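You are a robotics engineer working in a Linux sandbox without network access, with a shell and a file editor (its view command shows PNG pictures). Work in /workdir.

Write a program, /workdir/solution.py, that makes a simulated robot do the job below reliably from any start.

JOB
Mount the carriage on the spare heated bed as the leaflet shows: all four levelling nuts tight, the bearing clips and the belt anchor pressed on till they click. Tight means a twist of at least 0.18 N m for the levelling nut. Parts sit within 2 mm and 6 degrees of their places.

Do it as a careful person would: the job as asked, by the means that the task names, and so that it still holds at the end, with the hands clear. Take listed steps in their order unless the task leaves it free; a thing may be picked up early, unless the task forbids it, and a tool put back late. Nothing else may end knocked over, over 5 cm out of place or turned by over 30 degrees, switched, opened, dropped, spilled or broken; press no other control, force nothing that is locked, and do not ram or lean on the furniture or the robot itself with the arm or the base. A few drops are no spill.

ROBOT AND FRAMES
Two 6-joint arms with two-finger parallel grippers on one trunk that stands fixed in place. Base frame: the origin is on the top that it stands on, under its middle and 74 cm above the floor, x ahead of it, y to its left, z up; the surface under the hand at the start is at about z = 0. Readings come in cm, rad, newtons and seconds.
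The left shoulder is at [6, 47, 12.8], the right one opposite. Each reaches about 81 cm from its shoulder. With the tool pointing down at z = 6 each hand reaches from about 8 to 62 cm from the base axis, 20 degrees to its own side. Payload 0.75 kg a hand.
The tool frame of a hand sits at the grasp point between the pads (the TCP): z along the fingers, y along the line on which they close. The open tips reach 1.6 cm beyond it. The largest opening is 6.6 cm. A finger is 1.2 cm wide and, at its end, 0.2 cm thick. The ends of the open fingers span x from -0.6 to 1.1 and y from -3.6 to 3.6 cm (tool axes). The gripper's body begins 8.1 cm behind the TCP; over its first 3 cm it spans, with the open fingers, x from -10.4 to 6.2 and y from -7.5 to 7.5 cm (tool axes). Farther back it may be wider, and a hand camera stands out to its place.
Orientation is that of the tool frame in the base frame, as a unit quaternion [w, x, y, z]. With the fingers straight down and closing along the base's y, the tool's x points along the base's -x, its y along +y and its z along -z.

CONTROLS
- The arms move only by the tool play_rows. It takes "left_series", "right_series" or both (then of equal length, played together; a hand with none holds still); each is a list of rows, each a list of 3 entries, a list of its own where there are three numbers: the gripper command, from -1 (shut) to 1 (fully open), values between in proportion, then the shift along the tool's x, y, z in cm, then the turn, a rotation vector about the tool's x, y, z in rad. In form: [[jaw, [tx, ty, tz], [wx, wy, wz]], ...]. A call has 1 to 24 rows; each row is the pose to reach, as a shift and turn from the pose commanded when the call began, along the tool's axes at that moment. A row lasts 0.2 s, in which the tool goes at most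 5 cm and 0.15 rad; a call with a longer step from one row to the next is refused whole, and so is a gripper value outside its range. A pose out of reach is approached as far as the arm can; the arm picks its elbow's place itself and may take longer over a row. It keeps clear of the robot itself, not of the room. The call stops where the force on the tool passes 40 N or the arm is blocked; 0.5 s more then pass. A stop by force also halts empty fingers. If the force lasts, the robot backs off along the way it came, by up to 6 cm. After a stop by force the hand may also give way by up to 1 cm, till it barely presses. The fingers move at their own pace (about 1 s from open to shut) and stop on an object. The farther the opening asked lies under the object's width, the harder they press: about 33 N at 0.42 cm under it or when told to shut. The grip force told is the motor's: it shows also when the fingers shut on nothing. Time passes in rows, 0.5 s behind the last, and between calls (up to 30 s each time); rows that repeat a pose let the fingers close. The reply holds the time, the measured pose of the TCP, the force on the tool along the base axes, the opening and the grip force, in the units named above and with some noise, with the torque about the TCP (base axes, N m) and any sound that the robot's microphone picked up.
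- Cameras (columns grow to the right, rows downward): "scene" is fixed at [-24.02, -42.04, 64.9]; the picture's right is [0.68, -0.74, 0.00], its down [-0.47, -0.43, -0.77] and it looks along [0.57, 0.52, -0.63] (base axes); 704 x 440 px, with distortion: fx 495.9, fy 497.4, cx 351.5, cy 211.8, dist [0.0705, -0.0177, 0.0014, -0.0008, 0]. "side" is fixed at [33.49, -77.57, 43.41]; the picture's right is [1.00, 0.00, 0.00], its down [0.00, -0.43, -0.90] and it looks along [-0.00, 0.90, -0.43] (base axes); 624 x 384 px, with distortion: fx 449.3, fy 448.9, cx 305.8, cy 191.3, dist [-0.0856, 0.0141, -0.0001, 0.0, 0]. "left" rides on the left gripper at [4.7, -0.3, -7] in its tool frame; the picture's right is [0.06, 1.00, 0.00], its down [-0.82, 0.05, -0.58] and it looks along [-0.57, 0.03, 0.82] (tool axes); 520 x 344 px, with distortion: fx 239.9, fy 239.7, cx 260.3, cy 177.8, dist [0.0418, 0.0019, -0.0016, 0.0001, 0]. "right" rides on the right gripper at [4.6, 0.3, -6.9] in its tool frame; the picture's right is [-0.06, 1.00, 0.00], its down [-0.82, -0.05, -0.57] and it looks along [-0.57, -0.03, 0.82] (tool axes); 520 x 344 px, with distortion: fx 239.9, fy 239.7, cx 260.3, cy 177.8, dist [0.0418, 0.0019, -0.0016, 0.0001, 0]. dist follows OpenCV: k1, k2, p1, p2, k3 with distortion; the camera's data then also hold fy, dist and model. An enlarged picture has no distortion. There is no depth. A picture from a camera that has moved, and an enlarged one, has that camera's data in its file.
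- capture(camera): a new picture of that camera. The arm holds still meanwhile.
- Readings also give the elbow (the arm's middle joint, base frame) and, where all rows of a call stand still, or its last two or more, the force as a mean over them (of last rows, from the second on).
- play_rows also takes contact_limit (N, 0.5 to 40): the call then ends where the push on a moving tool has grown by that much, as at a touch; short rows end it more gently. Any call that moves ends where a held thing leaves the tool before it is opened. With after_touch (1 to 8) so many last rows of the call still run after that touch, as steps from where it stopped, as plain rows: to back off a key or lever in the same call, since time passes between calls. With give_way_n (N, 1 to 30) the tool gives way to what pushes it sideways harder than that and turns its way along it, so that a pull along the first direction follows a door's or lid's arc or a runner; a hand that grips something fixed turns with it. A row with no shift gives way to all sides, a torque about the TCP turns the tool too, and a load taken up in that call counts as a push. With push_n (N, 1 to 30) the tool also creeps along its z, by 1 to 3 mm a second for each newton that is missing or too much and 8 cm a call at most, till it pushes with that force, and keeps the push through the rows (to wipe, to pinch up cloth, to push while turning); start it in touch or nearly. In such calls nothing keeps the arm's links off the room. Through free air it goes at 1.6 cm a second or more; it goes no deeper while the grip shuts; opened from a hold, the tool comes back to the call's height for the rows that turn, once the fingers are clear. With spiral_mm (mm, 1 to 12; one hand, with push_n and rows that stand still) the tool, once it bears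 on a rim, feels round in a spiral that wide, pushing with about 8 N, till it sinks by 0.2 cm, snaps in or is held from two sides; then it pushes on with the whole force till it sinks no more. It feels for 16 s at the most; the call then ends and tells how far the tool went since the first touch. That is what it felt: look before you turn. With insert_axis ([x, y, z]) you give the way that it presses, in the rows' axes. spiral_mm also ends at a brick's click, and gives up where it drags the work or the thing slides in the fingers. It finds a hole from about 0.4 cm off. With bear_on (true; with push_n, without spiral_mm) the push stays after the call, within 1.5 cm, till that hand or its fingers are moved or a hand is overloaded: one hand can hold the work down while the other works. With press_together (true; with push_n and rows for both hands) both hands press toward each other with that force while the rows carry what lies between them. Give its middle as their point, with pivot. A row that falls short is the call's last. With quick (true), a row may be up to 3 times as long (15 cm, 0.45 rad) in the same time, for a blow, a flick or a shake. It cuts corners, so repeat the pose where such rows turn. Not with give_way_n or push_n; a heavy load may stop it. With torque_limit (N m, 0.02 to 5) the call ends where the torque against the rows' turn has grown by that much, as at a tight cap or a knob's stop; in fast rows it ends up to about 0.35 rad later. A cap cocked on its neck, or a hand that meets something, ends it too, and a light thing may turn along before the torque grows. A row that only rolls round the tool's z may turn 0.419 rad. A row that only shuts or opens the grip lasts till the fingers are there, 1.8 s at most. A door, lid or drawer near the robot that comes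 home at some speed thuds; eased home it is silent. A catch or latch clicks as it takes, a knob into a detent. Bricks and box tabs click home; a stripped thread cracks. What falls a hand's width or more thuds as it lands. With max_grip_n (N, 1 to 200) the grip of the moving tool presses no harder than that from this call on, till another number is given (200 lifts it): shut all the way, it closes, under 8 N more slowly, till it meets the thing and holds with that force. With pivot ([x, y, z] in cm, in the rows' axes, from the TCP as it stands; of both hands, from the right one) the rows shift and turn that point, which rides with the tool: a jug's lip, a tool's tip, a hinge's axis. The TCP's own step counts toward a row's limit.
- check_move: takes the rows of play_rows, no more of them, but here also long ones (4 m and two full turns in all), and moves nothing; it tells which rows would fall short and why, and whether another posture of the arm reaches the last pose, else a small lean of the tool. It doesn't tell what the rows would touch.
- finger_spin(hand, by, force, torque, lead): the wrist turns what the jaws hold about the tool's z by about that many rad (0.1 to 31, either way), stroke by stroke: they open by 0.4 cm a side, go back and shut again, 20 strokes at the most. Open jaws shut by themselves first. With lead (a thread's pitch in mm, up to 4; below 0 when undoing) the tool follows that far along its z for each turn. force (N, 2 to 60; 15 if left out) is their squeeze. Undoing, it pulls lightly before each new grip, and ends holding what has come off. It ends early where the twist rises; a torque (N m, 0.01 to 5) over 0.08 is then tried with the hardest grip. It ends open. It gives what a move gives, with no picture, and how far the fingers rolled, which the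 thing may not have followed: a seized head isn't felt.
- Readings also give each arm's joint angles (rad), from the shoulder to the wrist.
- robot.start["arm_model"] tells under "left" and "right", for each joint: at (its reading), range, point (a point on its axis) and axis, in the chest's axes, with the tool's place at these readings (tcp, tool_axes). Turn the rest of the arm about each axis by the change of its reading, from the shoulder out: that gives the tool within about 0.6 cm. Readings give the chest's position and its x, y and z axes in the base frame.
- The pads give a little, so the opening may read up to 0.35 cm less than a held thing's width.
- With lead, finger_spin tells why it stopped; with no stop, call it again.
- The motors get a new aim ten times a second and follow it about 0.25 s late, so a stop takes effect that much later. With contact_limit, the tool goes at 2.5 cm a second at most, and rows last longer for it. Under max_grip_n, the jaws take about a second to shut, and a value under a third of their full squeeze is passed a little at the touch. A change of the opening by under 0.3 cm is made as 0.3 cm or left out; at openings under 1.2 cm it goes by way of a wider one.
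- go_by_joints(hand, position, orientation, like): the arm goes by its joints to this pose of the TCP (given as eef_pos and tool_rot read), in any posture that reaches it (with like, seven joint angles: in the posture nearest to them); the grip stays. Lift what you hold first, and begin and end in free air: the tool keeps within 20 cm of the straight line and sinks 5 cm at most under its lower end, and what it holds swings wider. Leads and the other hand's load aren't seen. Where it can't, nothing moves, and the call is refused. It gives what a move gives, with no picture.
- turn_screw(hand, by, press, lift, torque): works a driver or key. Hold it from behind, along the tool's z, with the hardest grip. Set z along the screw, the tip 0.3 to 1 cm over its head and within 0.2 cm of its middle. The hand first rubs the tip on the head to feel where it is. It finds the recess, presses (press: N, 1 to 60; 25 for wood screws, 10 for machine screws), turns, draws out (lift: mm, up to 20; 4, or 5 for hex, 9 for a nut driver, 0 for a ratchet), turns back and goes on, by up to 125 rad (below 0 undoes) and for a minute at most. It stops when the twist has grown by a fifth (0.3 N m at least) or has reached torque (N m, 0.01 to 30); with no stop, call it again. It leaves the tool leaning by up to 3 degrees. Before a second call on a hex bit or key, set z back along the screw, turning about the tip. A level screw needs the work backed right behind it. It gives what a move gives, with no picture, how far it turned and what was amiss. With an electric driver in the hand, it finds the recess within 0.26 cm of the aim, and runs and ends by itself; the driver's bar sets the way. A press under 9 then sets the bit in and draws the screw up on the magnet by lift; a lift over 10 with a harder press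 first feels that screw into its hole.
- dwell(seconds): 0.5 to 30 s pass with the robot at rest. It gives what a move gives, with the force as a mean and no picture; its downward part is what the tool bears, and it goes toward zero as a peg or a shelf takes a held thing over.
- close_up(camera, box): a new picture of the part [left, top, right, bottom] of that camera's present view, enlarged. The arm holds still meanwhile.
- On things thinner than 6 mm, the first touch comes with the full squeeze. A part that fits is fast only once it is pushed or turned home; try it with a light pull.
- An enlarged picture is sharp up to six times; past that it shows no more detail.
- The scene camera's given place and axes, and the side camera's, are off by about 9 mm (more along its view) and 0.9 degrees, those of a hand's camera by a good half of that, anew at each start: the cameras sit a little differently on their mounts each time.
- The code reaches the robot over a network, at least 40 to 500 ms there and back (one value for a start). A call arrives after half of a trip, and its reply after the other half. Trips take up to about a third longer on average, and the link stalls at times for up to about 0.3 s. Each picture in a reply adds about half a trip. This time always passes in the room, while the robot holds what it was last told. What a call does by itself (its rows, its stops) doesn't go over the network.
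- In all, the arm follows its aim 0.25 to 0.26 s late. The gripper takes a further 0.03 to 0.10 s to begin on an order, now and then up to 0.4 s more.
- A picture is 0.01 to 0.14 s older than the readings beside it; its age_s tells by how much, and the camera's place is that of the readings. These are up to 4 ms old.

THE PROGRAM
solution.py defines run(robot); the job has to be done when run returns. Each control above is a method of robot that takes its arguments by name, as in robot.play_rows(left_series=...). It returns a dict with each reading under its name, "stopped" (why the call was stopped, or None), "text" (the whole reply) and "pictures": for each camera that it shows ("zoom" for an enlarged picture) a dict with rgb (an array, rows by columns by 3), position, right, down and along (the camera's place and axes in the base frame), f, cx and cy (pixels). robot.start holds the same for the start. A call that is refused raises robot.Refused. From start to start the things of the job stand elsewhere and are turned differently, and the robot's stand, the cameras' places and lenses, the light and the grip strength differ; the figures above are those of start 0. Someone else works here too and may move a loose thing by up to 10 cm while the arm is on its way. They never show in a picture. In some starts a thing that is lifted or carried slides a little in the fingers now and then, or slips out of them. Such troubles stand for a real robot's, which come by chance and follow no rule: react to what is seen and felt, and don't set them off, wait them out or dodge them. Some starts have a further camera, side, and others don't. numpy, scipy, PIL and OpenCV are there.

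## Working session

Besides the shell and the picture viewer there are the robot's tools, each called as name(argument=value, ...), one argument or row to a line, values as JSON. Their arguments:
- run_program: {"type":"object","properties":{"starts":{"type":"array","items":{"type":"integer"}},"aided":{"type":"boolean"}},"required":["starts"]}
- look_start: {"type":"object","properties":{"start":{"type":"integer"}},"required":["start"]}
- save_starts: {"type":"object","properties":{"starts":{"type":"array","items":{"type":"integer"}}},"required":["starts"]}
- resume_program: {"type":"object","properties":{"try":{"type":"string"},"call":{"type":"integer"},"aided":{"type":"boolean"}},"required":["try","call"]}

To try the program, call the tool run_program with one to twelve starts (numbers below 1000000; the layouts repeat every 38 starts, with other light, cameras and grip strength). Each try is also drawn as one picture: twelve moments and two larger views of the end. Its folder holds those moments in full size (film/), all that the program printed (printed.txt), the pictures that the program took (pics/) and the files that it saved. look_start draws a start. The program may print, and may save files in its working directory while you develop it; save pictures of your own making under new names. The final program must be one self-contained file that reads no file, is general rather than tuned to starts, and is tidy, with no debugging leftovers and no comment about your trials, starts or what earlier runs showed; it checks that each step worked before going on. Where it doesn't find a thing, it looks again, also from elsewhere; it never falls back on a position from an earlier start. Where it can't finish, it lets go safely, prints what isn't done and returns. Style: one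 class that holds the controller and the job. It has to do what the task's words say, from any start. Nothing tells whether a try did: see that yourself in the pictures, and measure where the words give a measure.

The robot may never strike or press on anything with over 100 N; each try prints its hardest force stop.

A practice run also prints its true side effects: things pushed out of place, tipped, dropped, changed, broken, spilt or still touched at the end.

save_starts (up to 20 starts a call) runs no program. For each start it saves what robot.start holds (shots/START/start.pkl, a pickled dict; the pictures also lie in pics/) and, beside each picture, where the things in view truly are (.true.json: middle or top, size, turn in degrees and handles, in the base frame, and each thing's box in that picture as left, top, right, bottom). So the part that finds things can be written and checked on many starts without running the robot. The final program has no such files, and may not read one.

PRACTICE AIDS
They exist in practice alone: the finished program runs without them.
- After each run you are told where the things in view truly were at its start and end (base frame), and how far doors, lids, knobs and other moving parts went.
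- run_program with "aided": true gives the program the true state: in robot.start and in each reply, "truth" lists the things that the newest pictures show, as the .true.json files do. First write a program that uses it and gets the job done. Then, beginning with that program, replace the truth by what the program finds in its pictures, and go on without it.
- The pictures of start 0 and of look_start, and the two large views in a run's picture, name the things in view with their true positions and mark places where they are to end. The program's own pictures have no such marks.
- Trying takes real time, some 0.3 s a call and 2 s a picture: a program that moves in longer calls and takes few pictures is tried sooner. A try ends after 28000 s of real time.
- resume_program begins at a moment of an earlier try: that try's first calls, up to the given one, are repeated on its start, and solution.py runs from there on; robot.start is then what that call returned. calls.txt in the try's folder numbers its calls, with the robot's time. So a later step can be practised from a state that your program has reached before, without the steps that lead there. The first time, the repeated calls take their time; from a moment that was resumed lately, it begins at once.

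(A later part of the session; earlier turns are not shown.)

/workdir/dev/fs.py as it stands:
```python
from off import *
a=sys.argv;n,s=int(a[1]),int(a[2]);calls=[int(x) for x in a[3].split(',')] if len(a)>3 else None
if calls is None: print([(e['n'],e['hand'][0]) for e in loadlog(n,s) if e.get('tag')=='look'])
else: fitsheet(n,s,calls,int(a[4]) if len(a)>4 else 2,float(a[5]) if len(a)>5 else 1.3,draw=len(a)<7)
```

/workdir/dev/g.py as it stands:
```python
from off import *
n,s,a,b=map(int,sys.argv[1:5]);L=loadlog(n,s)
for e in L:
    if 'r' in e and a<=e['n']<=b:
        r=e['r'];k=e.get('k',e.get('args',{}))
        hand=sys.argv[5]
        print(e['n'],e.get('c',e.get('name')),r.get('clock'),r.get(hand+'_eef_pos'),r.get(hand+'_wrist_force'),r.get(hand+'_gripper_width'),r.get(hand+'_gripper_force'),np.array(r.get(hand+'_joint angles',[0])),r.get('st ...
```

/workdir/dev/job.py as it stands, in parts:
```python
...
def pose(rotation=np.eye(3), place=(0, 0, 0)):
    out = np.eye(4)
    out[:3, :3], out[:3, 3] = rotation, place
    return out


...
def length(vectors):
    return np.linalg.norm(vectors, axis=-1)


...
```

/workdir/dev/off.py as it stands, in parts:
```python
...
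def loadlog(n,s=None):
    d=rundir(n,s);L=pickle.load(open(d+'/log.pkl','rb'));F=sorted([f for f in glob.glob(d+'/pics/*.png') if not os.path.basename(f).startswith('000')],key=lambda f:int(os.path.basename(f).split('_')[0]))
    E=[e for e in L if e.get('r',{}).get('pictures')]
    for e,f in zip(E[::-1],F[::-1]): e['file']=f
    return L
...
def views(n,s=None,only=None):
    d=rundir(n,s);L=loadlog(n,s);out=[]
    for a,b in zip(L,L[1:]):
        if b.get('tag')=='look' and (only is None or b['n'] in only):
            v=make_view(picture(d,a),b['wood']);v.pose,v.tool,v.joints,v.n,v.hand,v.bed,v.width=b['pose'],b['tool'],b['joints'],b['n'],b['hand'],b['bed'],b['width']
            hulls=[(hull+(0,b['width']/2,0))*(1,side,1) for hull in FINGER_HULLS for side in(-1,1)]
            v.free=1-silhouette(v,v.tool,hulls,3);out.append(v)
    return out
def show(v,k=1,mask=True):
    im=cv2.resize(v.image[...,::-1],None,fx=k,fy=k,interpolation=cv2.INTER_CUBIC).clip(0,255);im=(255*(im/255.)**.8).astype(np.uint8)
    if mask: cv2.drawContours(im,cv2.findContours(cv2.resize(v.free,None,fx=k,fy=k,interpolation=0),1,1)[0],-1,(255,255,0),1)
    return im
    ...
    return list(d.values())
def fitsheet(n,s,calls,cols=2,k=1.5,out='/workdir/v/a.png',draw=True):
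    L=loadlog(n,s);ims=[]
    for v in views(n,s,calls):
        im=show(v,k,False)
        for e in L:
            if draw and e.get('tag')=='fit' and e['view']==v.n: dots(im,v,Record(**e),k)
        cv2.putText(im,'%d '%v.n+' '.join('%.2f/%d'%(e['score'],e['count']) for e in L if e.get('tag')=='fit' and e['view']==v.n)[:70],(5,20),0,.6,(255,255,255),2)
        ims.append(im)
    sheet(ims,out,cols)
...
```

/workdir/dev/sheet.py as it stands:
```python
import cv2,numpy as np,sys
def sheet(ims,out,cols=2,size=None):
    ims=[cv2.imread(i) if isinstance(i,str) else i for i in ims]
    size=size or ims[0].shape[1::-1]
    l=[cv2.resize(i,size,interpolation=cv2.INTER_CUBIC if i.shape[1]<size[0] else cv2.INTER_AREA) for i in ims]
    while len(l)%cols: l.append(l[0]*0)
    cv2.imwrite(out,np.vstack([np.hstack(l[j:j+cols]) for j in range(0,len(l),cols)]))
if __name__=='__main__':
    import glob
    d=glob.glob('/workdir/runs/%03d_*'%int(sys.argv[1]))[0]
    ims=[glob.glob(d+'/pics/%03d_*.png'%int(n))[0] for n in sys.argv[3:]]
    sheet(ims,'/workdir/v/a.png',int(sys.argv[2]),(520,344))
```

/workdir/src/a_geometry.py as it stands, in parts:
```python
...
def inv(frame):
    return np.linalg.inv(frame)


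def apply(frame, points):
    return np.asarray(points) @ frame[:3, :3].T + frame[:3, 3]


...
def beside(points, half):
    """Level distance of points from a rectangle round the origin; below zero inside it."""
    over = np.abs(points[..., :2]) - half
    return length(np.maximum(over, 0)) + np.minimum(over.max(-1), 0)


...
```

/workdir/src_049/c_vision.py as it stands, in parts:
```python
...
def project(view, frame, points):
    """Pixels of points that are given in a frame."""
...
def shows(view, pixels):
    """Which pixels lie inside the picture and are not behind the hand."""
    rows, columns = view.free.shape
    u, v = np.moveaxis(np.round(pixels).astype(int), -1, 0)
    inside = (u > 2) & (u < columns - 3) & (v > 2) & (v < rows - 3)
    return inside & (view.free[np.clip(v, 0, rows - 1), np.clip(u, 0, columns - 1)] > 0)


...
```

```bash
cd /workdir/dev; python g.py 050 232 394 446 right | cut -c1-190; grep -n "^ *44[0-3]\b" ../runs/050_start232/calls.txt | cut -c1-400
```

```text
394 play_rows 635.7 [42.32, -1.96, 5.0] [-7.1, -7.5, 1.6] 5.04 0.0 [ 0.89  1.07  0.    0.39  0.    1.74 -2.7 ] None None
395 play_rows 636.9 [42.38, -1.87, 5.43] [-1.0, -1.8, 1.6] 5.04 0.0 [ 0.89  1.09  0.    0.35  0.    1.76 -2.7 ] None None
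396 play_rows 638.1 [42.42, -1.91, 5.46] [-6.5, -6.9, 0.1] 3.29 30.4 [ 0.89  1.1   0.    0.34  0.    1.77 -2.7 ] None None
397 play_rows 639.5 [42.42, -1.91, 5.41] [-6.2, -7.4, 14.9] 3.29 30.1 [ 0.89  1.11  0.    0.3   0.    1.79 -2.7 ] None None
398 play_rows 644.4 [42.5, -2.08, 5.04] [-12.0, -16.3, 8.1] 3.23 29.9 [0.89 1.1  0.   0.33 0.   1.77 2.69] None None
399 play_rows 645.6 [42.49, -2.09, 5.03] [3.4, 6.6, 3.5] 3.23 29.9 [0.89 1.1  0.   0.34 0.   1.77 2.69] None None
400 play_rows 646.8 [42.44, -2.13, 4.72] [5.0, 6.2, -0.3] 5.04 0.1 [0.89 1.1  0.   0.36 0.   1.76 2.69] None None
401 play_rows 648.3 [42.62, -1.9, 6.92] [-1.0, -1.3, -1.6] 5.04 0.1 [0.89 1.09 0.   0.3  0.   1.79 2.69] None None
402 play_rows 649.8 [42.57, -1.99, 6.55] [4.4, 4.8, 0.2] 5.04 0.0 [0.89 1.08 0.   0.33 0.   1.77 2.69] None None
403 play_rows 653.5 [42.55, -2.02, 5.77] [1.5, 2.3, -2.0] 5.04 0.1 [ 0.89  1.1   0.    0.32  0.    1.78 -2.7 ] None None
404 close_up None None None None None [0] None None
405 play_rows 655.7 [42.56, -1.74, 7.86] [-3.0, -3.8, 0.2] 5.04 0.0 [ 0.89  1.1   0.    0.25  0.01  1.82 -2.7 ] None None
406 play_rows 657.1 [42.3, -1.97, 4.92] [1.7, 2.4, 12.9] 5.02 0.0 [ 0.89  1.13  0.    0.29  0.02  1.8  -2.7 ] None None
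407 play_rows 658.3 [42.31, -1.97, 4.93] [3.2, 3.4, 1.5] 5.02 0.1 [ 0.89  1.13  0.    0.28  0.02  1.8  -2.7 ] None None
408 play_rows 659.7 [42.45, -1.85, 6.43] [-0.7, -0.9, -0.8] 5.04 0.0 [ 0.89  1.11  0.    0.26  0.02  1.81 -2.7 ] None None
409 play_rows 660.9 [42.41, -1.89, 5.66] [4.0, 4.4, -1.1] 5.04 0.1 [ 0.89  1.12  0.    0.29  0.02  1.8  -2.7 ] None None
410 play_rows 662.4 [42.44, -1.91, 5.84] [0.2, 1.1, 0.4] 5.04 0.1 [ 0.89  1.12  0.    0.28  0.01  1.8  -2.7 ] None None
411 play_rows 663.4 [42.43, -1.92, 5.88] [-4.0, -4.2, 1.1] 5.04 0.1 [ 0.89  1.12  0.    0.27  0.01  1.81 -2.7 ] None None
412 play_rows 664.6 [42.41, -1.93, 5.67] [-3.1, -3.8, 0.0] 5.04 0.1 [ 0.89  1.12  0.    0.27  0.01  1.81 -2.7 ] None None
413 play_rows 665.7 [42.34, -2.0, 4.95] [3.2, 3.7, 4.2] 5.02 0.0 [ 0.89  1.13  0.    0.29  0.01  1.8  -2.7 ] None None
414 play_rows 666.9 [42.4, -1.96, 5.83] [-2.1, -2.5, 0.6] 5.04 0.1 [ 0.89  1.14  0.    0.24  0.01  1.83 -2.7 ] None None
415 play_rows 668.3 [42.39, -1.93, 4.92] [5.8, 5.7, 12.8] 5.04 0.2 [ 0.89  1.1   0.    0.35  0.02  1.76 -2.7 ] None None
416 play_rows 669.5 [42.36, -1.96, 4.93] [0.8, 0.9, 1.6] 5.02 0.0 [ 0.89  1.1   0.    0.35  0.02  1.76 -2.7 ] None None
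417 play_rows 671.0 [42.48, -1.83, 5.6] [6.4, 7.9, -1.2] 5.04 0.1 [ 0.89  1.09  0.    0.35  0.02  1.76 -2.7 ] None None
418 play_rows 672.2 [42.53, -1.78, 5.94] [-3.8, -5.2, -1.7] 5.04 0.1 [ 0.89  1.08  0.    0.35  0.02  1.76 -2.7 ] None None
419 play_rows 673.7 [42.48, -1.85, 5.5] [-3.5, -5.6, -1.0] 5.04 0.0 [ 0.89  1.08  0.    0.36  0.02  1.75 -2.7 ] None None
420 play_rows 674.9 [42.49, -1.81, 5.73] [2.3, 3.3, 1.4] 5.04 0.1 [ 0.89  1.09  0.    0.33  0.02  1.77 -2.7 ] None None
421 play_rows 676.1 [42.48, -1.89, 5.17] [2.4, 2.1, 0.5] 3.29 30.3 [ 0.89  1.09  0.    0.36  0.02  1.75 -2.7 ] None None
422 play_rows 677.5 [42.51, -1.95, 4.9] [8.0, 7.6, 2.0] 4.98 0.0 [ 0.88  1.08  0.    0.38  0.02  1.73 -2.7 ] None None
423 play_rows 679.0 [42.6, -1.83, 6.25] [6.5, 6.9, -0.7] 4.98 0.1 [ 0.88  1.07  0.    0.35  0.02  1.75 -2.7 ] None None
424 play_rows 680.2 [42.67, -1.77, 6.7] [3.1, 3.6, 2.0] 4.98 0.0 [ 0.88  1.07  0.    0.34  0.02  1.76 -2.7 ] None None
425 close_up None None None None None [0] None None
426 play_rows 682.6 [42.49, -1.97, 6.89] [-4.9, -6.5, -1.0] 4.98 0.0 [ 0.88  1.07  0.    0.33  0.02  1.78 -2.7 ] None None
427 play_rows 684.1 [42.34, -1.85, 6.36] [-2.6, -3.2, -1.2] 4.98 0.1 [ 0.88  1.07  0.    0.35  0.03  1.76 -2.7 ] None None
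428 play_rows 685.5 [42.31, -1.85, 5.79] [-2.1, -2.9, 1.1] 4.98 0.1 [ 0.88  1.1   0.    0.32  0.03  1.78 -2.7 ] None None
429 play_rows 686.5 [42.27, -1.95, 5.24] [3.0, 2.7, 2.2] 4.98 0.0 [ 0.88  1.09  0.    0.35  0.03  1.76 -2.7 ] None None
430 play_rows 687.7 [42.25, -1.97, 5.16] [4.0, 5.7, 1.6] 4.98 0.0 [ 0.88  1.11  0.    0.32  0.03  1.78 -2.7 ] None None
431 play_rows 689.1 [42.31, -1.97, 5.25] [-2.7, -3.3, -2.0] 4.98 0.1 [ 0.88  1.11  0.    0.32  0.03  1.78 -2.7 ] None None
432 play_rows 690.5 [42.42, -1.86, 5.98] [-4.6, -5.2, -0.8] 4.98 0.0 [ 0.88  1.11  0.    0.29  0.03  1.79 -2.7 ] None None
433 play_rows 692.0 [42.34, -2.0, 4.91] [-3.6, -4.9, 1.0] 4.98 0.1 [ 0.88  1.14  0.    0.26  0.03  1.81 -2.7 ] None None
434 play_rows 693.2 [42.45, -1.86, 5.89] [-1.7, -1.0, 1.9] 4.98 0.0 [ 0.88  1.14  0.    0.23  0.03  1.83 -2.7 ] None None
435 play_rows 694.6 [42.37, -1.95, 4.89] [-1.4, -2.5, 5.0] 5.0 0.4 [ 0.88  1.16  0.    0.24  0.03  1.82 -2.7 ] None None
436 play_rows 695.8 [42.42, -1.88, 5.57] [-1.6, -2.0, 0.6] 4.98 0.0 [ 0.88  1.16  0.    0.21  0.03  1.84 -2.71] None None
437 play_rows 697.2 [42.52, -1.95, 5.67] [-0.1, -1.4, 1.0] 3.25 29.9 [ 0.88  1.16  0.    0.21  0.03  1.84 -2.71] None None
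438 play_rows 698.7 [42.52, -1.94, 5.67] [-4.8, -8.1, 6.8] 3.25 30.2 [ 0.88  1.16  0.    0.21  0.03  1.84 -2.71] None None
439 play_rows 703.5 [42.54, -1.72, 5.2] [-2.2, -2.3, 0.4] 3.21 30.0 [0.88 1.14 0.   0.26 0.03 1.8  2.69] None None
440 play_rows 704.7 [42.5, -1.77, 5.18] [0.0, -0.7, 1.6] 3.21 30.3 [0.88 1.16 0.   0.22 0.03 1.82 2.69] None None
441 play_rows 706.5 [42.56, -1.65, 5.94] [-0.9, -1.0, 0.3] 5.02 0.1 [0.88 1.15 0.   0.22 0.03 1.82 2.69] None None
442 play_rows 708.8 [45.52, -2.17, 6.44] [-0.7, -0.9, -0.3] 5.02 0.0 [0.85 1.12 0.   0.25 0.01 1.73 0.2 ] stopped in row 9 (right hand): the force on the tool passed its limit at 56 N (the r
443 go_by_joints 709.6 [45.6, -2.16, 6.99] [0.8, 0.9, 0.0] 5.02 0.1 [0.85 1.12 0.   0.24 0.01 1.74 0.2 ] None None
444 close_up None None None None None [0] None None
445 play_rows 712.2 [45.54, -2.21, 6.24] [1.6, 1.9, -0.2] 5.02 0.0 [0.85 1.12 0.   0.26 0.01 1.73 0.2 ] None None
446 play_rows 714.7 [45.46, -2.11, 6.63] [-3.2, -4.6, -0.7] 5.02 0.1 [ 0.85  1.09  0.    0.3   0.01  1.7  -2.69] None None
440:440 704.7 s play_rows
441:441 706.5 s play_rows
442:442 708.8 s play_rows
443:443 709.6 s go_by_joints
```

```bash
cd /workdir; awk '/SLIP the nut/{f=1} f' runs/050_start234/dev.txt | grep -v "trim" | cut -c1-170 | head -60; echo; awk -F'[][ ]' '$2>=715 && $2<=746' runs/050_start234/dev.txt | cut -c1-170
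```

```text
[746 1136s] SLIP the nut has slipped out of the right hand
[782 1200s] ASTRAY [-0.58  0.03 -0.11] 0.4371555566311111
[796 1223s] picked nut [50.34  9.53  0.09] [0.31 0.   1.8 ] 3.22 left (10, 0) [0. 0. 0.] [-0.05  0.04 -0.19]
[806 1244s]   feel 0.30 0.25 [15.94 -0.03] [0.2, 5.0, 5.6]
[807 1245s]   feel 0.29 0.49 [15.94 -0.03] [-1.2, 3.7, 8.6]
[824 1275s]   feel 0.23 0.14 [15.79  0.19] [0.6, -2.9, 1.0]
[825 1276s]   feel 0.20 0.27 [15.83  0.29] [-0.2, 1.0, 2.2]
[826 1277s]   feel -0.05 0.16 [15.78  0.19] [-0.7, -3.4, 1.0]
[829 1280s] picked nut [15.85  0.2   0.15] [0.21 0.   1.9 ] 3.29 right (0, 0) [ 0.  0. -0.] [-0.05 -0.08  0.  ]
[834 1287s] held 0.90
[834 1287s] gauge 0.84/125 [ 0.16  0.11  0.01  0.01 -0.14 -0.26] [0.26 0.01 1.91] [-0.1  -0.62]
[837 1291s] held 0.95
[837 1291s] gauge 0.85/129 [ 0.14  0.13  0.08  0.07 -0.21 -0.15] [0.26 0.   1.9 ] [-0.2  -0.85]
[838 1291s] held 0.89
[838 1291s] gauge 0.94/127 [ 0.16  0.14  0.08  0.07 -0.21 -0.14] [0.26 0.01 1.86] [-0.3  -0.75]
[842 1298s]   feel 0.45 0.11 [27.08 -1.76] [0.2, 1.6, 2.2]
[843 1299s]   feel 0.04 0.00 [27.05 -1.86] [-1.1, -2.2, 1.4]
[843 1299s] stop 0.99 [0. 0.] [ 0.04 -0.05 -0.99]
[845 1302s]   feel 0.80 0.24 [27.   -1.94] [-3.5, -6.9, 4.3]
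[846 1303s]   feel 0.80 0.49 [27.   -1.94] [-2.7, -5.3, 6.3]
[847 1304s]   feel 0.80 0.74 [26.98 -1.94] [-2.3, -4.9, 12.1]
[859 1324s] sight nut 0.29/84 [ 0.05  0.14  0.34 -0.03  0.05  0.  ]
[861 1326s] sight nut 0.32/98 [0.05 0.1  0.47 0.34 0.02 0.  ]
[863 1328s] sight nut 0.67/194 [ 0.05  0.15  0.51  0.32  0.26 -0.  ]
[866 1332s]   feel 0.38 0.00 [27.13 -1.73] [-0.4, 0.4, 1.5]
[867 1333s]   feel 0.06 0.00 [27.08 -1.81] [-2.3, -4.5, -0.9]
[868 1334s]   feel -0.04 0.01 [27.05 -1.81] [-1.8, -3.0, 1.8]
[870 1337s]   grip [0.25 0.07 2.03] 3.18
[872 1342s] stroke False [ 0.13 -0.01  1.98] 2.7 3.18 [0.08, -0.15, 0.05]
[876 1348s] sight nut 0.87/266 [  0.15   0.14   0.44   0.51   0.69 -90.06]
[879 1353s]   grip [0.31 0.04 2.12] 3.25
[881 1359s] stroke False [0.24 0.04 2.05] 2.69 3.25 [0.0, -0.06, 0.02]
[885 1365s] sight nut 0.87/275 [  0.17   0.15   0.4    0.03   0.47 -90.06]
[888 1370s]   grip [0.27 0.   2.16] 3.29
[890 1374s] stroke False [0.24 0.01 2.11] 2.69 3.29 [0.14, -0.32, 0.04]
[894 1380s] sight nut 0.87/273 [  0.17   0.16   0.34   0.6    0.44 -90.06]
[898 1386s]   feel 0.03 0.07 [26.88 -1.79] [-0.6, -2.8, 1.0]
[900 1389s]   grip [ 0.44 -0.    2.07] 3.25
[902 1395s] stroke False [ 0.3  -0.    2.04] 2.69 3.18 [0.11, -0.23, 0.06]
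[906 1401s] sight nut 0.87/266 [  0.15   0.15   0.27   0.51   0.69 -90.06]
[908 1405s]   grip [ 0.33 -0.03  2.16] 3.25
[910 1411s] stroke False [0.17 0.01 2.11] 2.69 3.18 [-0.04, -0.18, 0.06]
[914 1417s] sight nut 0.89/270 [  0.12   0.15   0.23   0.33   0.59 -90.06]
[917 1422s]   grip [0.26 0.05 2.18] 3.25
[919 1428s] stroke False [0.18 0.04 2.19] 2.69 3.22 [-0.06, -0.14, 0.03]
[923 1434s] sight nut 0.83/251 [  0.14   0.14   0.13   0.42   0.8  -90.06]
[926 1439s]   feel 0.18 0.07 [27.09 -1.76] [0.6, 1.7, 1.4]
[927 1440s]   feel -0.12 0.00 [27.04 -1.85] [-0.9, -3.5, -0.3]
[929 1443s]   grip [0.36 0.06 1.93] 3.29
[931 1450s] stroke False [0.24 0.05 1.91] 2.69 3.29 [-0.04, -0.29, 0.07]
[935 1456s] sight nut 0.83/252 [  0.13   0.15   0.07   0.52   0.89 -90.06]
[938 1461s]   grip [0.3  0.05 2.04] 3.29
[941 1464s] stroke True [0.31 0.01 2.03] -2.29 3.25 [-0.16, -0.04, -0.23]
[945 1468s] sight nut 0.87/263 [  0.11   0.13   0.08   0.66   0.82 -90.06]
[947 1471s]   grip [0.26 0.02 2.  ] 3.29
[961 1489s] tighten [0.12 0.19 0.24 0.24 0.14 0.16 0.36] 0.37 0.033999999999999586 3.18 0.4369179787261972
[963 1492s] == fitted nut
[963 1492s] SEARCH nut
[992 1552s] SEARCH nut
[1023 1623s] SEARCH nut

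[726 1101s] tighten [0.12 0.14 0.14 0.16 0.2  0.31 0.38] 0.45 0.031999999999999584 3.22 0.6459333348265526
[728 1104s] == fitted nut
[739 1124s]   trim [-0.    0.12  0.38]
[740 1126s]   trim [ 0.02  0.06 -0.09]
[742 1129s] picked nut [ 50.62 -10.23  -0.03] [0.35 0.   2.08] 3.22 right (-10, 0) [0. 0. 0.] [-0.01 -0.04  0.09]
[745 1135s] NOTE play_rows {'stopped': 'stopped in row 11 (right hand): the held thing left the tool; the commanded pose is now the measured one'}
[746 1136s] SLIP the nut has slipped out of the right hand
```

```bash
cd /workdir; awk -F'[][ ]' '$2>=925 && $2<=1070' runs/050_start238/dev.txt | grep -v "trim" | cut -c1-170; cd dev;  python g.py 050 238 940 952 right | cut -c1-190
```

```text
[928 1686s] tighten [0.08 0.06 0.17 0.22 0.25 0.34] 0.4 0.028999999999999693 3.2 0.3841811573917542
[930 1690s] == fitted nut
[941 1710s]   feel 0.23 0.00 [ 23.98 -20.17] [-1.0, -2.4, 1.5]
[942 1712s]   feel 0.06 0.00 [ 23.97 -20.23] [-1.3, -2.1, 1.5]
[943 1713s]   feel -0.04 0.01 [ 23.96 -20.23] [-1.2, -0.4, 2.1]
[946 1718s] picked nut [ 23.86 -20.15   0.19] [0.36 0.   1.92] 3.22 right (0, 0) [0. 0. 0.] [ 0.14 -0.01  0.02]
[949 1722s] NOTE play_rows {'stopped': 'stopped in row 1 (right hand): the held thing left the tool; the commanded pose is now the measured one'}
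[950 1724s] SLIP the nut has slipped out of the right hand
[1006 1863s] SEARCH nut
[1069 2010s] SEARCH nut
940 play_rows 1709.3 [24.28, -20.4, 2.44] [-0.8, 0.0, 2.3] 4.6 0.0 [ 0.98  0.12  0.    2.16 -0.02  0.86 -0.11] None None
941 play_rows 1710.5 [24.24, -20.43, 2.25] [-1.0, -2.4, 1.5] 4.6 0.1 [ 0.98  0.12  0.    2.16 -0.02  0.86 -0.11] None None
942 play_rows 1711.8 [24.23, -20.49, 2.08] [-1.3, -2.1, 1.5] 4.6 0.0 [ 0.98  0.13  0.    2.16 -0.02  0.86 -0.11] None None
943 play_rows 1713.1 [24.22, -20.49, 1.98] [-1.2, -0.4, 2.1] 4.6 0.1 [ 0.98  0.13  0.    2.16 -0.02  0.86 -0.11] None None
944 play_rows 1714.6 [24.23, -20.47, 1.97] [1.8, 2.0, 0.0] 4.6 0.1 [ 0.98  0.13  0.    2.16 -0.02  0.86 -0.11] None None
945 play_rows 1716.1 [24.23, -20.47, 1.97] [0.6, 0.2, 0.9] 3.32 3.2 [ 0.98  0.13  0.    2.16 -0.02  0.86 -0.11] None None
946 play_rows 1717.6 [24.17, -20.45, 1.98] [0.5, 0.2, -0.3] 3.22 30.0 [ 0.98  0.13  0.    2.16 -0.02  0.86 -0.12] None None
947 play_rows 1719.6 [24.17, -20.51, 4.95] [-1.2, -0.6, -3.5] 3.22 30.7 [ 0.98  0.07  0.    2.12 -0.02  0.97 -0.12] None None
948 play_rows 1721.7 [24.14, -20.55, 9.76] [-1.0, -1.2, -3.7] 3.2 29.5 [ 0.98 -0.02  0.    2.04 -0.02  1.14 -0.12] None None
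949 play_rows 1722.4 [24.17, -20.55, 9.89] [0.7, 1.0, -2.5] 0.0 25.8 [ 0.98 -0.02  0.    2.04 -0.02  1.14 -0.12] stopped in row 1 (right hand): the held thing left the tool; the commanded po
950 go_by_joints 1723.5 [24.19, -20.52, 9.91] [1.6, 0.6, 0.0] 0.0 25.7 [ 0.98 -0.02  0.    2.04 -0.02  1.14 -0.12] None None
951 play_rows 1724.9 [24.16, -20.51, 9.89] [0.2, -0.7, -1.1] 1.0 0.0 [ 0.98 -0.02  0.    2.04 -0.02  1.14 -0.12] None None
952 play_rows 1727.0 [24.19, -20.49, 13.81] [-0.1, -0.4, -4.2] 1.0 0.0 [ 0.98 -0.06  0.    1.95 -0.02  1.27 -0.12] None None
```

View /workdir/runs/050_start238/film.png

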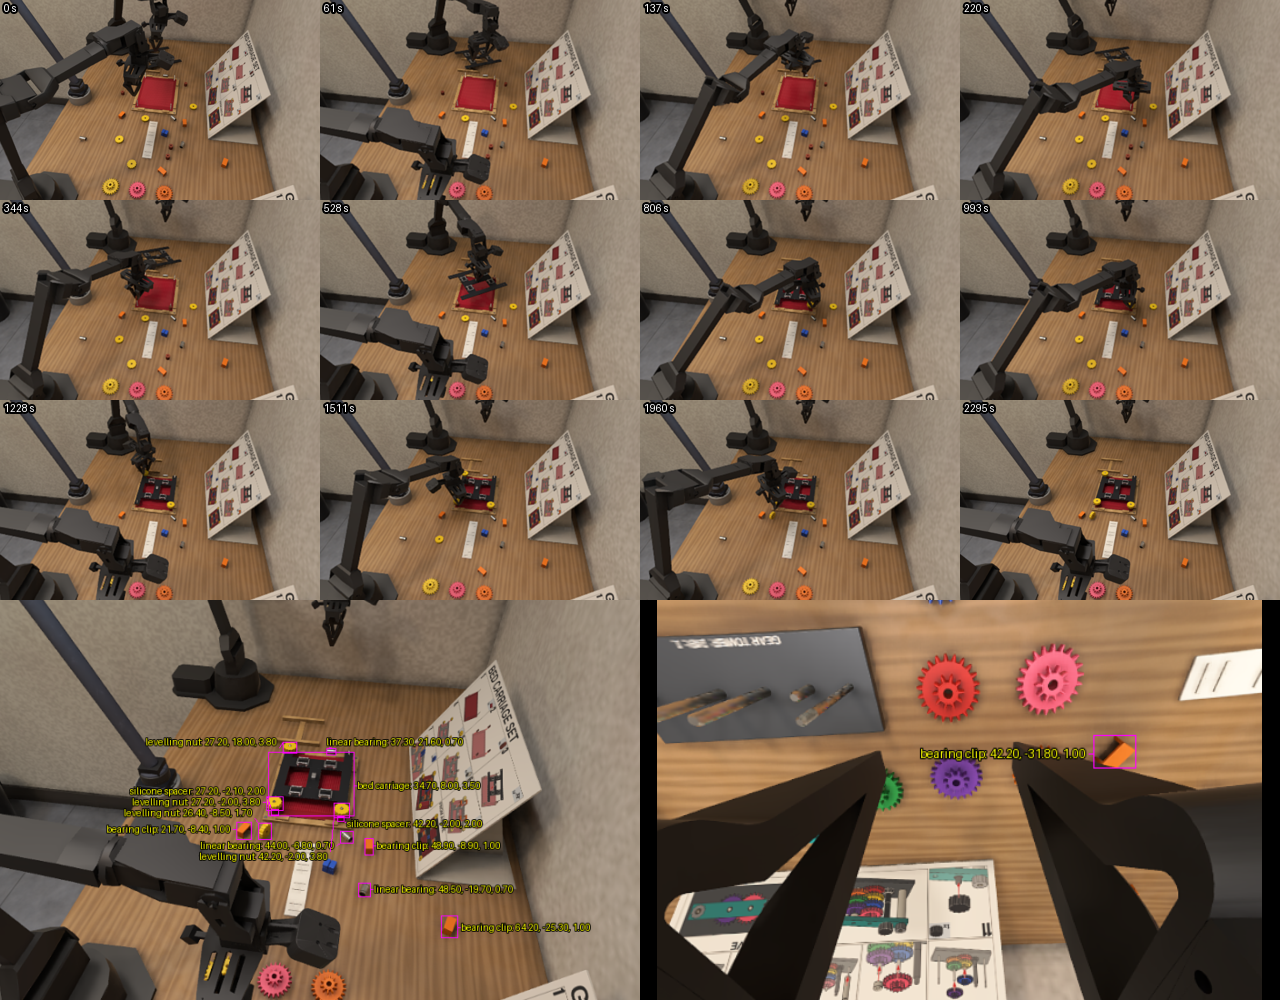

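View /workdir/runs/050_start234/film.png

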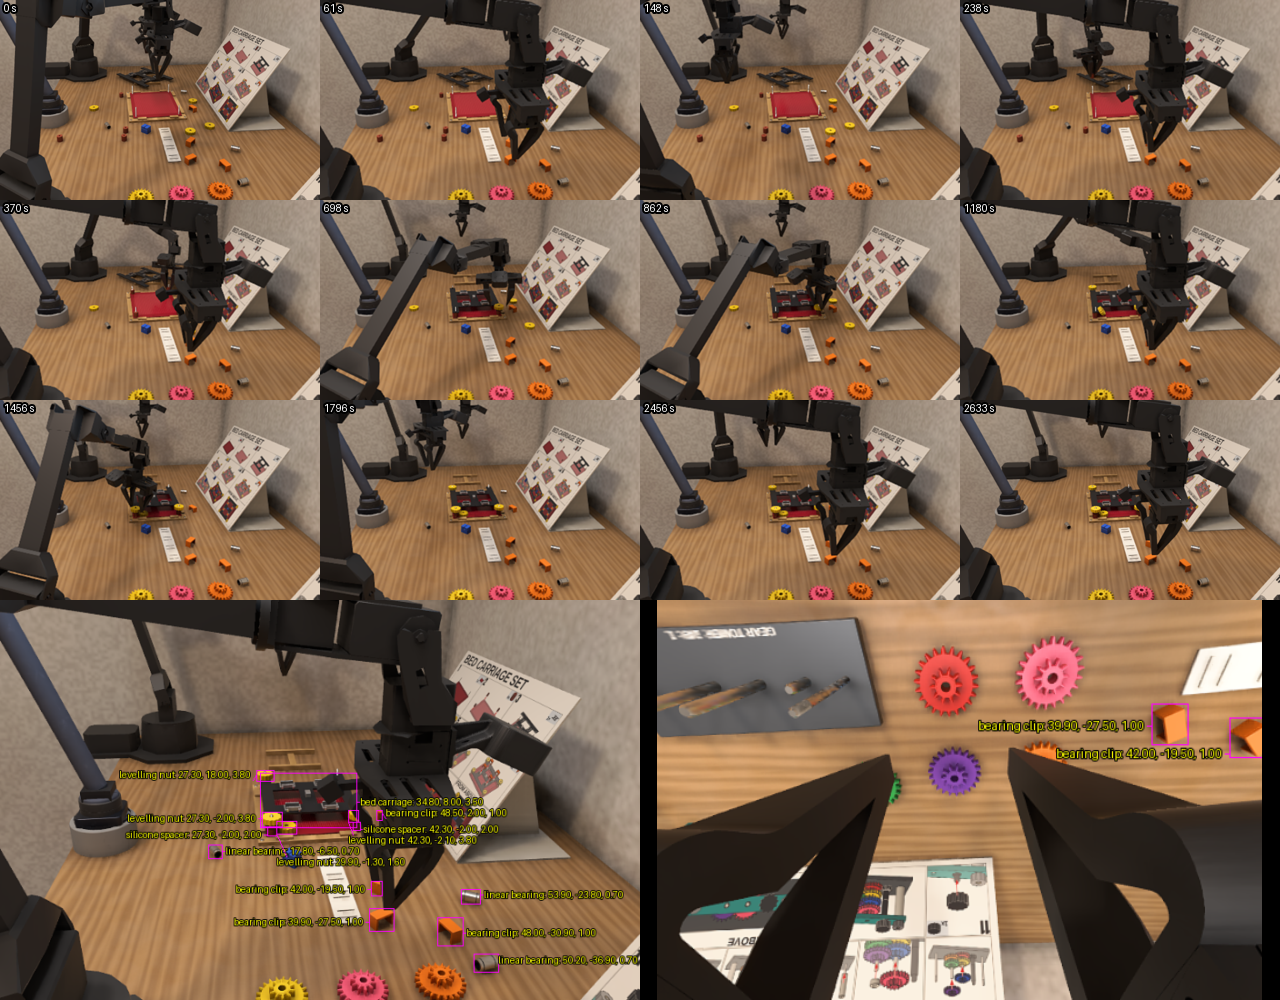

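```bash
cd /workdir/dev; python fs.py 050 238 | cut -c1-10 >/dev/null; python - <<'EOF'
from off import *
print([(e['n'],e['hand'][0]) for e in loadlog(50,238) if e.get('tag')=='look' and 945<e['n']<1012])
print([(e['n'],e['hand'][0]) for e in loadlog(50,234) if e.get('tag')=='look' and 740<e['n']<800])
EOF
python g.py 050 234 742 750 right | cut -c1-190
```

```text
[(954, 'r'), (957, 'r'), (961, 'r'), (967, 'l'), (970, 'l'), (976, 'r'), (979, 'r'), (982, 'r'), (986, 'r'), (989, 'r'), (995, 'l'), (998, 'l'), (1002, 'l'), (1006, 'l'), (1009, 'l'), (1011, 'l')]
[(750, 'r'), (753, 'r'), (757, 'r'), (759, 'r'), (765, 'l'), (767, 'l'), (788, 'l'), (790, 'l')]
742 play_rows 1128.7 [50.78, -10.16, 2.34] [-0.2, -0.9, -0.2] 3.22 31.6 [ 0.68  0.77  0.    1.07  0.02  1.1  -0.08] None None
743 play_rows 1130.5 [50.52, -10.39, 4.31] [0.0, 0.4, -3.4] 3.18 31.4 [ 0.68  0.75  0.    1.04  0.02  1.17 -0.08] None None
744 play_rows 1132.1 [50.36, -10.62, 9.27] [0.0, -0.1, -3.7] 3.18 31.5 [ 0.68  0.72  0.    0.93  0.02  1.33 -0.08] None None
745 play_rows 1135.4 [27.32, -2.0, 9.38] [1.6, 2.5, 1.6] 0.0 25.9 [ 1.13  0.41  0.    1.47 -0.02  1.08  0.12] stopped in row 11 (right hand): the held thing left the tool; the commanded pose
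746 go_by_joints 1136.2 [27.32, -2.0, 9.37] [0.4, 0.6, -0.4] 0.0 25.8 [ 1.13  0.41  0.    1.47 -0.02  1.08  0.12] None None
747 play_rows 1137.4 [27.32, -2.01, 9.38] [1.1, 0.6, 0.0] 1.01 0.0 [ 1.13  0.41  0.    1.47 -0.02  1.08  0.12] None None
748 play_rows 1139.2 [27.27, -2.14, 13.05] [0.1, -0.2, -3.2] 1.01 0.1 [ 1.13  0.38  0.    1.38 -0.01  1.2   0.11] None None
749 play_rows 1141.2 [24.82, -6.39, 20.89] [0.9, -0.7, -2.8] 1.01 0.1 [ 1.14  0.3   0.    1.23 -0.    1.6   0.11] None None
750 capture None None None None None [0] None None
```

```bash
cd /workdir/dev && cat > sl.py <<'EOF'
from off import *
import re
tot=0
for d in sorted(glob.glob('/workdir/runs/0[3-5][0-9]_start*')):
    if not os.path.exists(d+'/dev.txt'): continue
    t=open(d+'/dev.txt').read(); tot+=1
    n,s=map(int,re.findall(r'(\d+)_start(\d+)',d)[0])
    for m in re.finditer(r'\[(\d+) (\d+)s\] SLIP the (\w+) has slipped out of the (\w+)',t):
        c=int(m[1]);L=[e for e in loadlog(n,s) if 'r' in e and e['n']==c]
        bed=[e['bed'] for e in loadlog(n,s) if e.get('tag')=='look'][-1]
        p=np.array(L[0]['r'][m[4]+'_eef_pos'])
        print(n,s,m[3],m[4],p,'beside bed %.1f'%beside(apply(inv(bed),p),(11,8.5)),'FAILED' if 'Not done' in open(d+'/printed.txt').read() else '')
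print(tot)
EOF
OMP_NUM_THREADS=1 python sl.py; sed -n 30,173p ../src/a_geometry.py
```

```text
40 89 carriage left [24.69 35.88  6.17] beside bed 16.8 
44 127 carriage left [34.36  7.61 10.41] beside bed -8.3 FAILED
46 160 nut left [27.13 -4.26  9.6 ] beside bed 11.4 
47 209 carriage left [34.76 42.15 10.36] beside bed 23.5 
49 221 anchor left [22.72  1.7   9.81] beside bed 4.2 FAILED
50 233 nut right [ 60.31 -10.82   9.6 ] beside bed 28.0 
50 234 carriage left [34.37 37.66 10.34] beside bed 18.6 FAILED
50 234 nut right [27.32 -2.    9.37] beside bed -1.0 FAILED
50 236 bearing right [18.04  0.74  4.  ] beside bed 7.2 
50 238 nut right [ 24.19 -20.52   9.91] beside bed 18.0 FAILED
50 240 carriage left [35.67 48.01  6.38] beside bed 19.0 
123
    return pose(place=(x, y, z))


def turn(axis, angle):
    """Turn about a coordinate axis; an array of angles gives an array of poses."""
    out = np.zeros(np.shape(angle) + (4, 4))
    i, j = (axis + 1) % 3, (axis + 2) % 3
    out[..., 3, 3] = out[..., axis, axis] = 1
    out[..., i, i] = out[..., j, j] = np.cos(angle)
    out[..., j, i], out[..., i, j] = np.sin(angle), -np.sin(angle)
    return out


def twist(vector):
    """Pose from a shift and a rotation vector."""
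    return pose(Rotation.from_rotvec(vector[3:]).as_matrix(), vector[:3])


def untwist(frame):
    return np.concatenate([frame[..., :3, 3], Rotation.from_matrix(frame[..., :3, :3]).as_rotvec()], -1)


def inv(frame):
    return np.linalg.inv(frame)


def apply(frame, points):
    return np.asarray(points) @ frame[:3, :3].T + frame[:3, 3]


def length(vectors):
    return np.linalg.norm(vectors, axis=-1)


def unit(vectors):
    return vectors / np.maximum(length(vectors), 1e-9)[..., None]


def beside(points, half):
    """Level distance of points from a rectangle round the origin; below zero inside it."""
    over = np.abs(points[..., :2]) - half
    return length(np.maximum(over, 0)) + np.minimum(over.max(-1), 0)


def heading(frame):
    return np.arctan2(frame[1, 0], frame[0, 0])


def tilt(frame):
    """Angle between the z axis of a pose and that of its parent."""
    return np.arccos(np.clip(frame[2, 2], -1, 1))


def jacobian(function, at, step=1e-5):
    value = function(at)
    return np.array([(function(at + step * way) - value) / step for way in np.eye(len(at))]).T


# ----------------------------------------------------------------------------------- arms

SIDE = {"left": 1, "right": -1}
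DOWN = turn(Y, np.pi)
LINKS = [(Z, (0, 0, 0)), (Y, (0, 0, 0)), (Y, (5.95, 0, 30)), (Z, (0, 0, 20)), (Y, (0, 0, 10)), (Z, (0, 0, 19.975))]
JOINT_RANGE = np.array([[-1.0, -1.7, 0.40, -1.6, 0.3, -2.95], [2.2, 1.15, 3.0, 1.6, 2.1, 2.95]])
LINK_MASSES = [(1, 0.8, (2, 0, 21)), (2, 0.8, (0, 0, 10)), (3, 0.4, (0, 0, 5)), (5, 0.8, (0, 0, -10.5))]
CAMERA_MOUNT = {
    hand: pose(Rotation.from_matrix([[0.06 * s, -0.817, -0.574], [0.998, 0.049 * s, 0.034 * s],
                                     [0, -0.575, 0.818]]).as_matrix(), (4.7, -0.27 * s, -6.9))
    for hand, s in SIDE.items()}
SHOULDER = np.eye(6)[1]
TIP = np.array([0.35, 0, 1.6])
FULL_OPENING = 6.6


def shoulder(hand):
    return np.array([6, 47 * SIDE[hand], 12.8])


def link_frames(hand, joints):
    """Poses of the six links, the last being the tool's, at one or many sets of joint angles."""
    frame, frames = shift(*shoulder(hand)), []
    for k, (axis, offset) in enumerate(LINKS):
        frame = frame @ shift(*offset) @ turn(axis, joints[..., k] * (1 if axis == Y else -SIDE[hand]))
        frames.append(frame)
    return frames


def forward(hand, joints):
    return link_frames(hand, joints)[-1]


def inverse(hand, tool):
    """Joint angles that give a tool pose with the elbow up, or None beyond the arm's length."""
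    side = SIDE[hand]
    wrist = apply(tool, (0, 0, -19.975)) - shoulder(hand)
    upper, lower, crank = np.hypot(5.95, 30), 30, np.arctan2(5.95, 30)
    cosine = (wrist @ wrist - upper ** 2 - lower ** 2) / (2 * upper * lower)
    if abs(cosine) >= 1:
        return None
    bend, swing = np.arccos(cosine), np.arctan2(wrist[1], wrist[0])
    lean = np.arctan2(length(wrist[:2]), wrist[2]) - np.arctan2(lower * np.sin(bend), upper + lower * cosine)
    rest = inv(turn(Z, swing) @ turn(Y, lean + bend)) @ tool
    roll, pitch, spin = Rotation.from_matrix(rest[:3, :3]).as_euler("ZYZ")
    return np.array([-side * swing, lean - crank, bend + crank, -side * roll, pitch, -side * spin])


def arm_is_clear(hand, joints):
    """Whether the wrist stays off the arm's foot and the trunk, and the left elbow off the wall beside it."""
    swing, upper_arm, forearm = joints[0], 30 * np.sin(joints[1]), 30 * np.sin(joints[1] + joints[2])
    return (10 < upper_arm + forearm < (np.inf if swing < 1.63 else 36)
            and (hand == "right" or -upper_arm * np.sin(swing) < 6))


def joint_torques(hand, joints, loads):
    """Torques (N m) on the joints from forces (N), each given with its link and its point there."""
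    frames, torques = link_frames(hand, joints), np.zeros(6)
    for link, force, point in loads:
        for k in range(link + 1):
            axis = frames[k][:3, LINKS[k][0]] * (1 if LINKS[k][0] == Y else -SIDE[hand])
            torques[k] += axis @ np.cross(apply(frames[link], point) - frames[k][:3, 3], force) / 100
    return torques


def joint_slack(hand, joints, payload):
    """How far each joint lies from its command while it is driven up, and while it is driven down."""
    weights = [(link, (0, 0, -9.81 * mass), point) for link, mass, point in LINK_MASSES + [(5, payload, TIP)]]
    load = joint_torques(hand, joints, weights)
    rising = np.array([-3.2, -2, -3, -2.5, -4.3, -4.3]) + np.array([0, 0.8, 0, 15, 0, 0]) * load
    falling = np.array([3.2, 15, 14, 2.5, 4.3, 4.3]) + np.array([0, 3, 0, 15, 0, 0]) * load
    return rising / 1000, falling / 1000


def hand_points(opening):
    """Points on the fingers, where they meet as they shut, and round the gripper's body, in tool axes."""
    half = opening / 2
    points = []
    for z in (1.6, 0.6, -0.6, -2, -3.5):
        grow = (1.6 - z) / 4.6
        xs = np.linspace(-0.2 - 1.6 * grow, 0.9 + 0.9 * grow, 3)
        inner, outer = half + 0.4 * grow, half + 0.2 + 1.9 * grow
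        points += product(xs, (-outer, -inner, 0, inner, outer), [z])
    points += product((-3, 0, 3), (-7.5, -5, -2.5, 0, 2.5, 5, 7.5), (-8, -11, -14))
    points += product((-10.4, -7, 6.2), (-3, 0, 3), (-8, -11, -14))
    points += product([6.2], (-2, 2), [-6.5])
```

```bash
cd /workdir/dev; cat exp/full.py exp/common.py trailer.py | cut -c1-200; ls exp; sed -n 300,330p ../src/c_vision.py; python - <<'EOF'
from off import *
ims=[]
for v in views(50,238,[e['n'] for e in loadlog(50,238) if e.get('tag')=='look' and 950<e['n']<1135]):
    p=project(v,np.eye(4),np.array([26.4,-8.5,1.7]))
    if shows(v,p[None])[0]:
        r=int(3.2*v.focal[0]/length(v.pose[:3,3]-(26.4,-8.5,1.7)))
        im=cv2.getRectSubPix(show(v,1,False),(2*r,2*r),tuple(map(float,p)))
        im=cv2.resize(im,(200,200),interpolation=cv2.INTER_CUBIC);cv2.putText(im,str(v.n),(3,15),0,.5,(255,255,255),1);ims.append(im)
sheet(ims[:28],'/workdir/v/a.png',7)
EOF
```

```text
def experiment(j):
    j.work()
def setup(j):
    for h in SIDE: j.resync(h)
    for h in SIDE: j.park(h)
    j.find_bed();V=[]
    for h in SIDE:
        j.calibrate(h);j.adjust();V+=j.survey(h)
        if h=='left': c=j.find_carriage()
    j.take_stock(V)
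    j.say(j.bed[:3,3],j.far_edge[20:160:5]);j.say([(p.kind,*p.pose[:2,3].round(1).tolist()) for p in j.parts])
    j.snapshot('cal')


import sys; sys.path.insert(0,'/workdir/dev')
import harness, copy, traceback
np.set_printoptions(precision=2,suppress=True,linewidth=200)
RESUME=None
class Dev(Assembler):
    def say(self,*a):
        with open('dev.txt','a') as f: print('[%d %.0fs]'%(self.robot.n,self.state['clock']),*a,file=f)
    def look(self,hand,*a,**k):
        v=super().look(hand,*a,**k);v.n=self.robot.n
        self.robot.note('look',hand=hand,pose=v.pose,tool=v.tool,joints=v.joints,width=self.width(hand),wood=v.wood,bed=self.bed);return v
    def follow(self,hand,path,**k):
        q0=self.joints(hand);c0=self.arms[hand].command.copy();r=super().follow(hand,path,**k);h=self.arms[hand].held
        self.robot.note('follow',hand=hand,q0=q0,c0=c0,path=np.array(path),q=self.joints(hand),c=self.arms[hand].command.copy(),held=h and h.kind)
        return r
    def call(self,control,**k):
        r=super().call(control,**k)
        x={k:v for k,v in r.items() if v and not k.startswith(('left_','right_','chest','pictures','truth','text','clock','stopped in','stops so','hardest')) and 'joints allow' not in k}
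        if x and 'torque grew' not in str(x): self.say('NOTE',control,str(x)[:250])
        return r
    def snapshot(self,name):
        pickle_state={k:v for k,v in vars(self).items() if k not in('robot','state')}
        harness.pickle.dump((self.robot.n,pickle_state),open('snap_%s.pkl'%name,'wb'))
    def restore(self,path):
        n,st=harness.pickle.load(open(path,'rb'));vars(self).update(st)
        for p in self.parts+self.mounted+[a.held for a in self.arms.values()]:
            if p is not None and p.kind=='carriage': p.rest=CARRIAGE
            if p is not None and p.kind in RESTS: p.rest=min(RESTS[p.kind],key=lambda r:np.abs(r.frame[:3,:3]-p.rest.frame[:3,:3]).sum())
        self.robot.n=n
_ts=track_shape
def track_shape(view,body,*a,**k):
    f=_ts(view,body,*a,**k)
    JOB.robot.note('fit',view=getattr(view,'n',None),pose=f.pose,score=f.score,count=f.count,edges=getattr(f,'edges',None));return f
def run(robot):
    global JOB
    robot=harness.Logged(robot)
    if RESUME: JOB=job=Dev.__new__(Dev);job.robot=robot;job.state=robot.start;job.restore(RESUME)
    else: JOB=job=Dev(robot)
    try: experiment(job)
    except Exception: traceback.print_exc(file=sys.stdout)
    finally:
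        robot.save();print('press',job.state.get('hardest press of base, trunk or arm so far'),'stops',job.state.get('stops so far'))
common.py
e1.py
e2.py
e3.py
e4.py
e5.py
e6.py
e7.py
e8.py
full.py
        return None
    fit = track_shape(view, shape(SOLIDS["bed"] + SOLIDS["nest"]), placed(error), [1] * 3 + [0.1] * 3, (5, 3, 2, 2))
    return fit if fit.score > 0.7 and fit.count > 120 else None


def patches(view, kind):
    """The borders of the whole patches of a part's colour."""
    mask = hue_mask(view, kind) & ~paper_mask(view) if kind == "bearing" else hue_mask(view, kind)
    mask = cv2.morphologyEx(mask, cv2.MORPH_OPEN, np.ones((3, 3)))
    if kind == "bearing":
        mask = cv2.morphologyEx(mask, cv2.MORPH_CLOSE, np.ones((5, 5)))
    clear = cv2.erode(view.free, np.ones((3, 3)), borderValue=0)
    for border in cv2.findContours(mask, cv2.RETR_LIST, cv2.CHAIN_APPROX_NONE)[0]:
        if cv2.contourArea(border, True) < -20 and clear[border[:, 0, 1], border[:, 0, 0]].mean() > 0.93:
            yield border[:, 0]


def overlap(view, border, rest, frame):
    """Slides a part over its floor to cover a patch. Gives the pose and the share that they have in common."""
    scale, middle = 48 / np.ptp(border, axis=0).max(), border.mean(0)

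    def paint(polygons):
        canvas = np.zeros((96, 96), np.uint8)
        for polygon in polygons:
            cv2.fillPoly(canvas, [np.round(((polygon - middle) * scale + 48) * 16).astype(np.int32)], 1, shift=4)
        return canvas

    def centre(canvas):
        moments = cv2.moments(canvas, True)
        return (np.array([moments["m10"], moments["m01"]]) / max(moments["m00"], 1) - 48) / scale + middle
```

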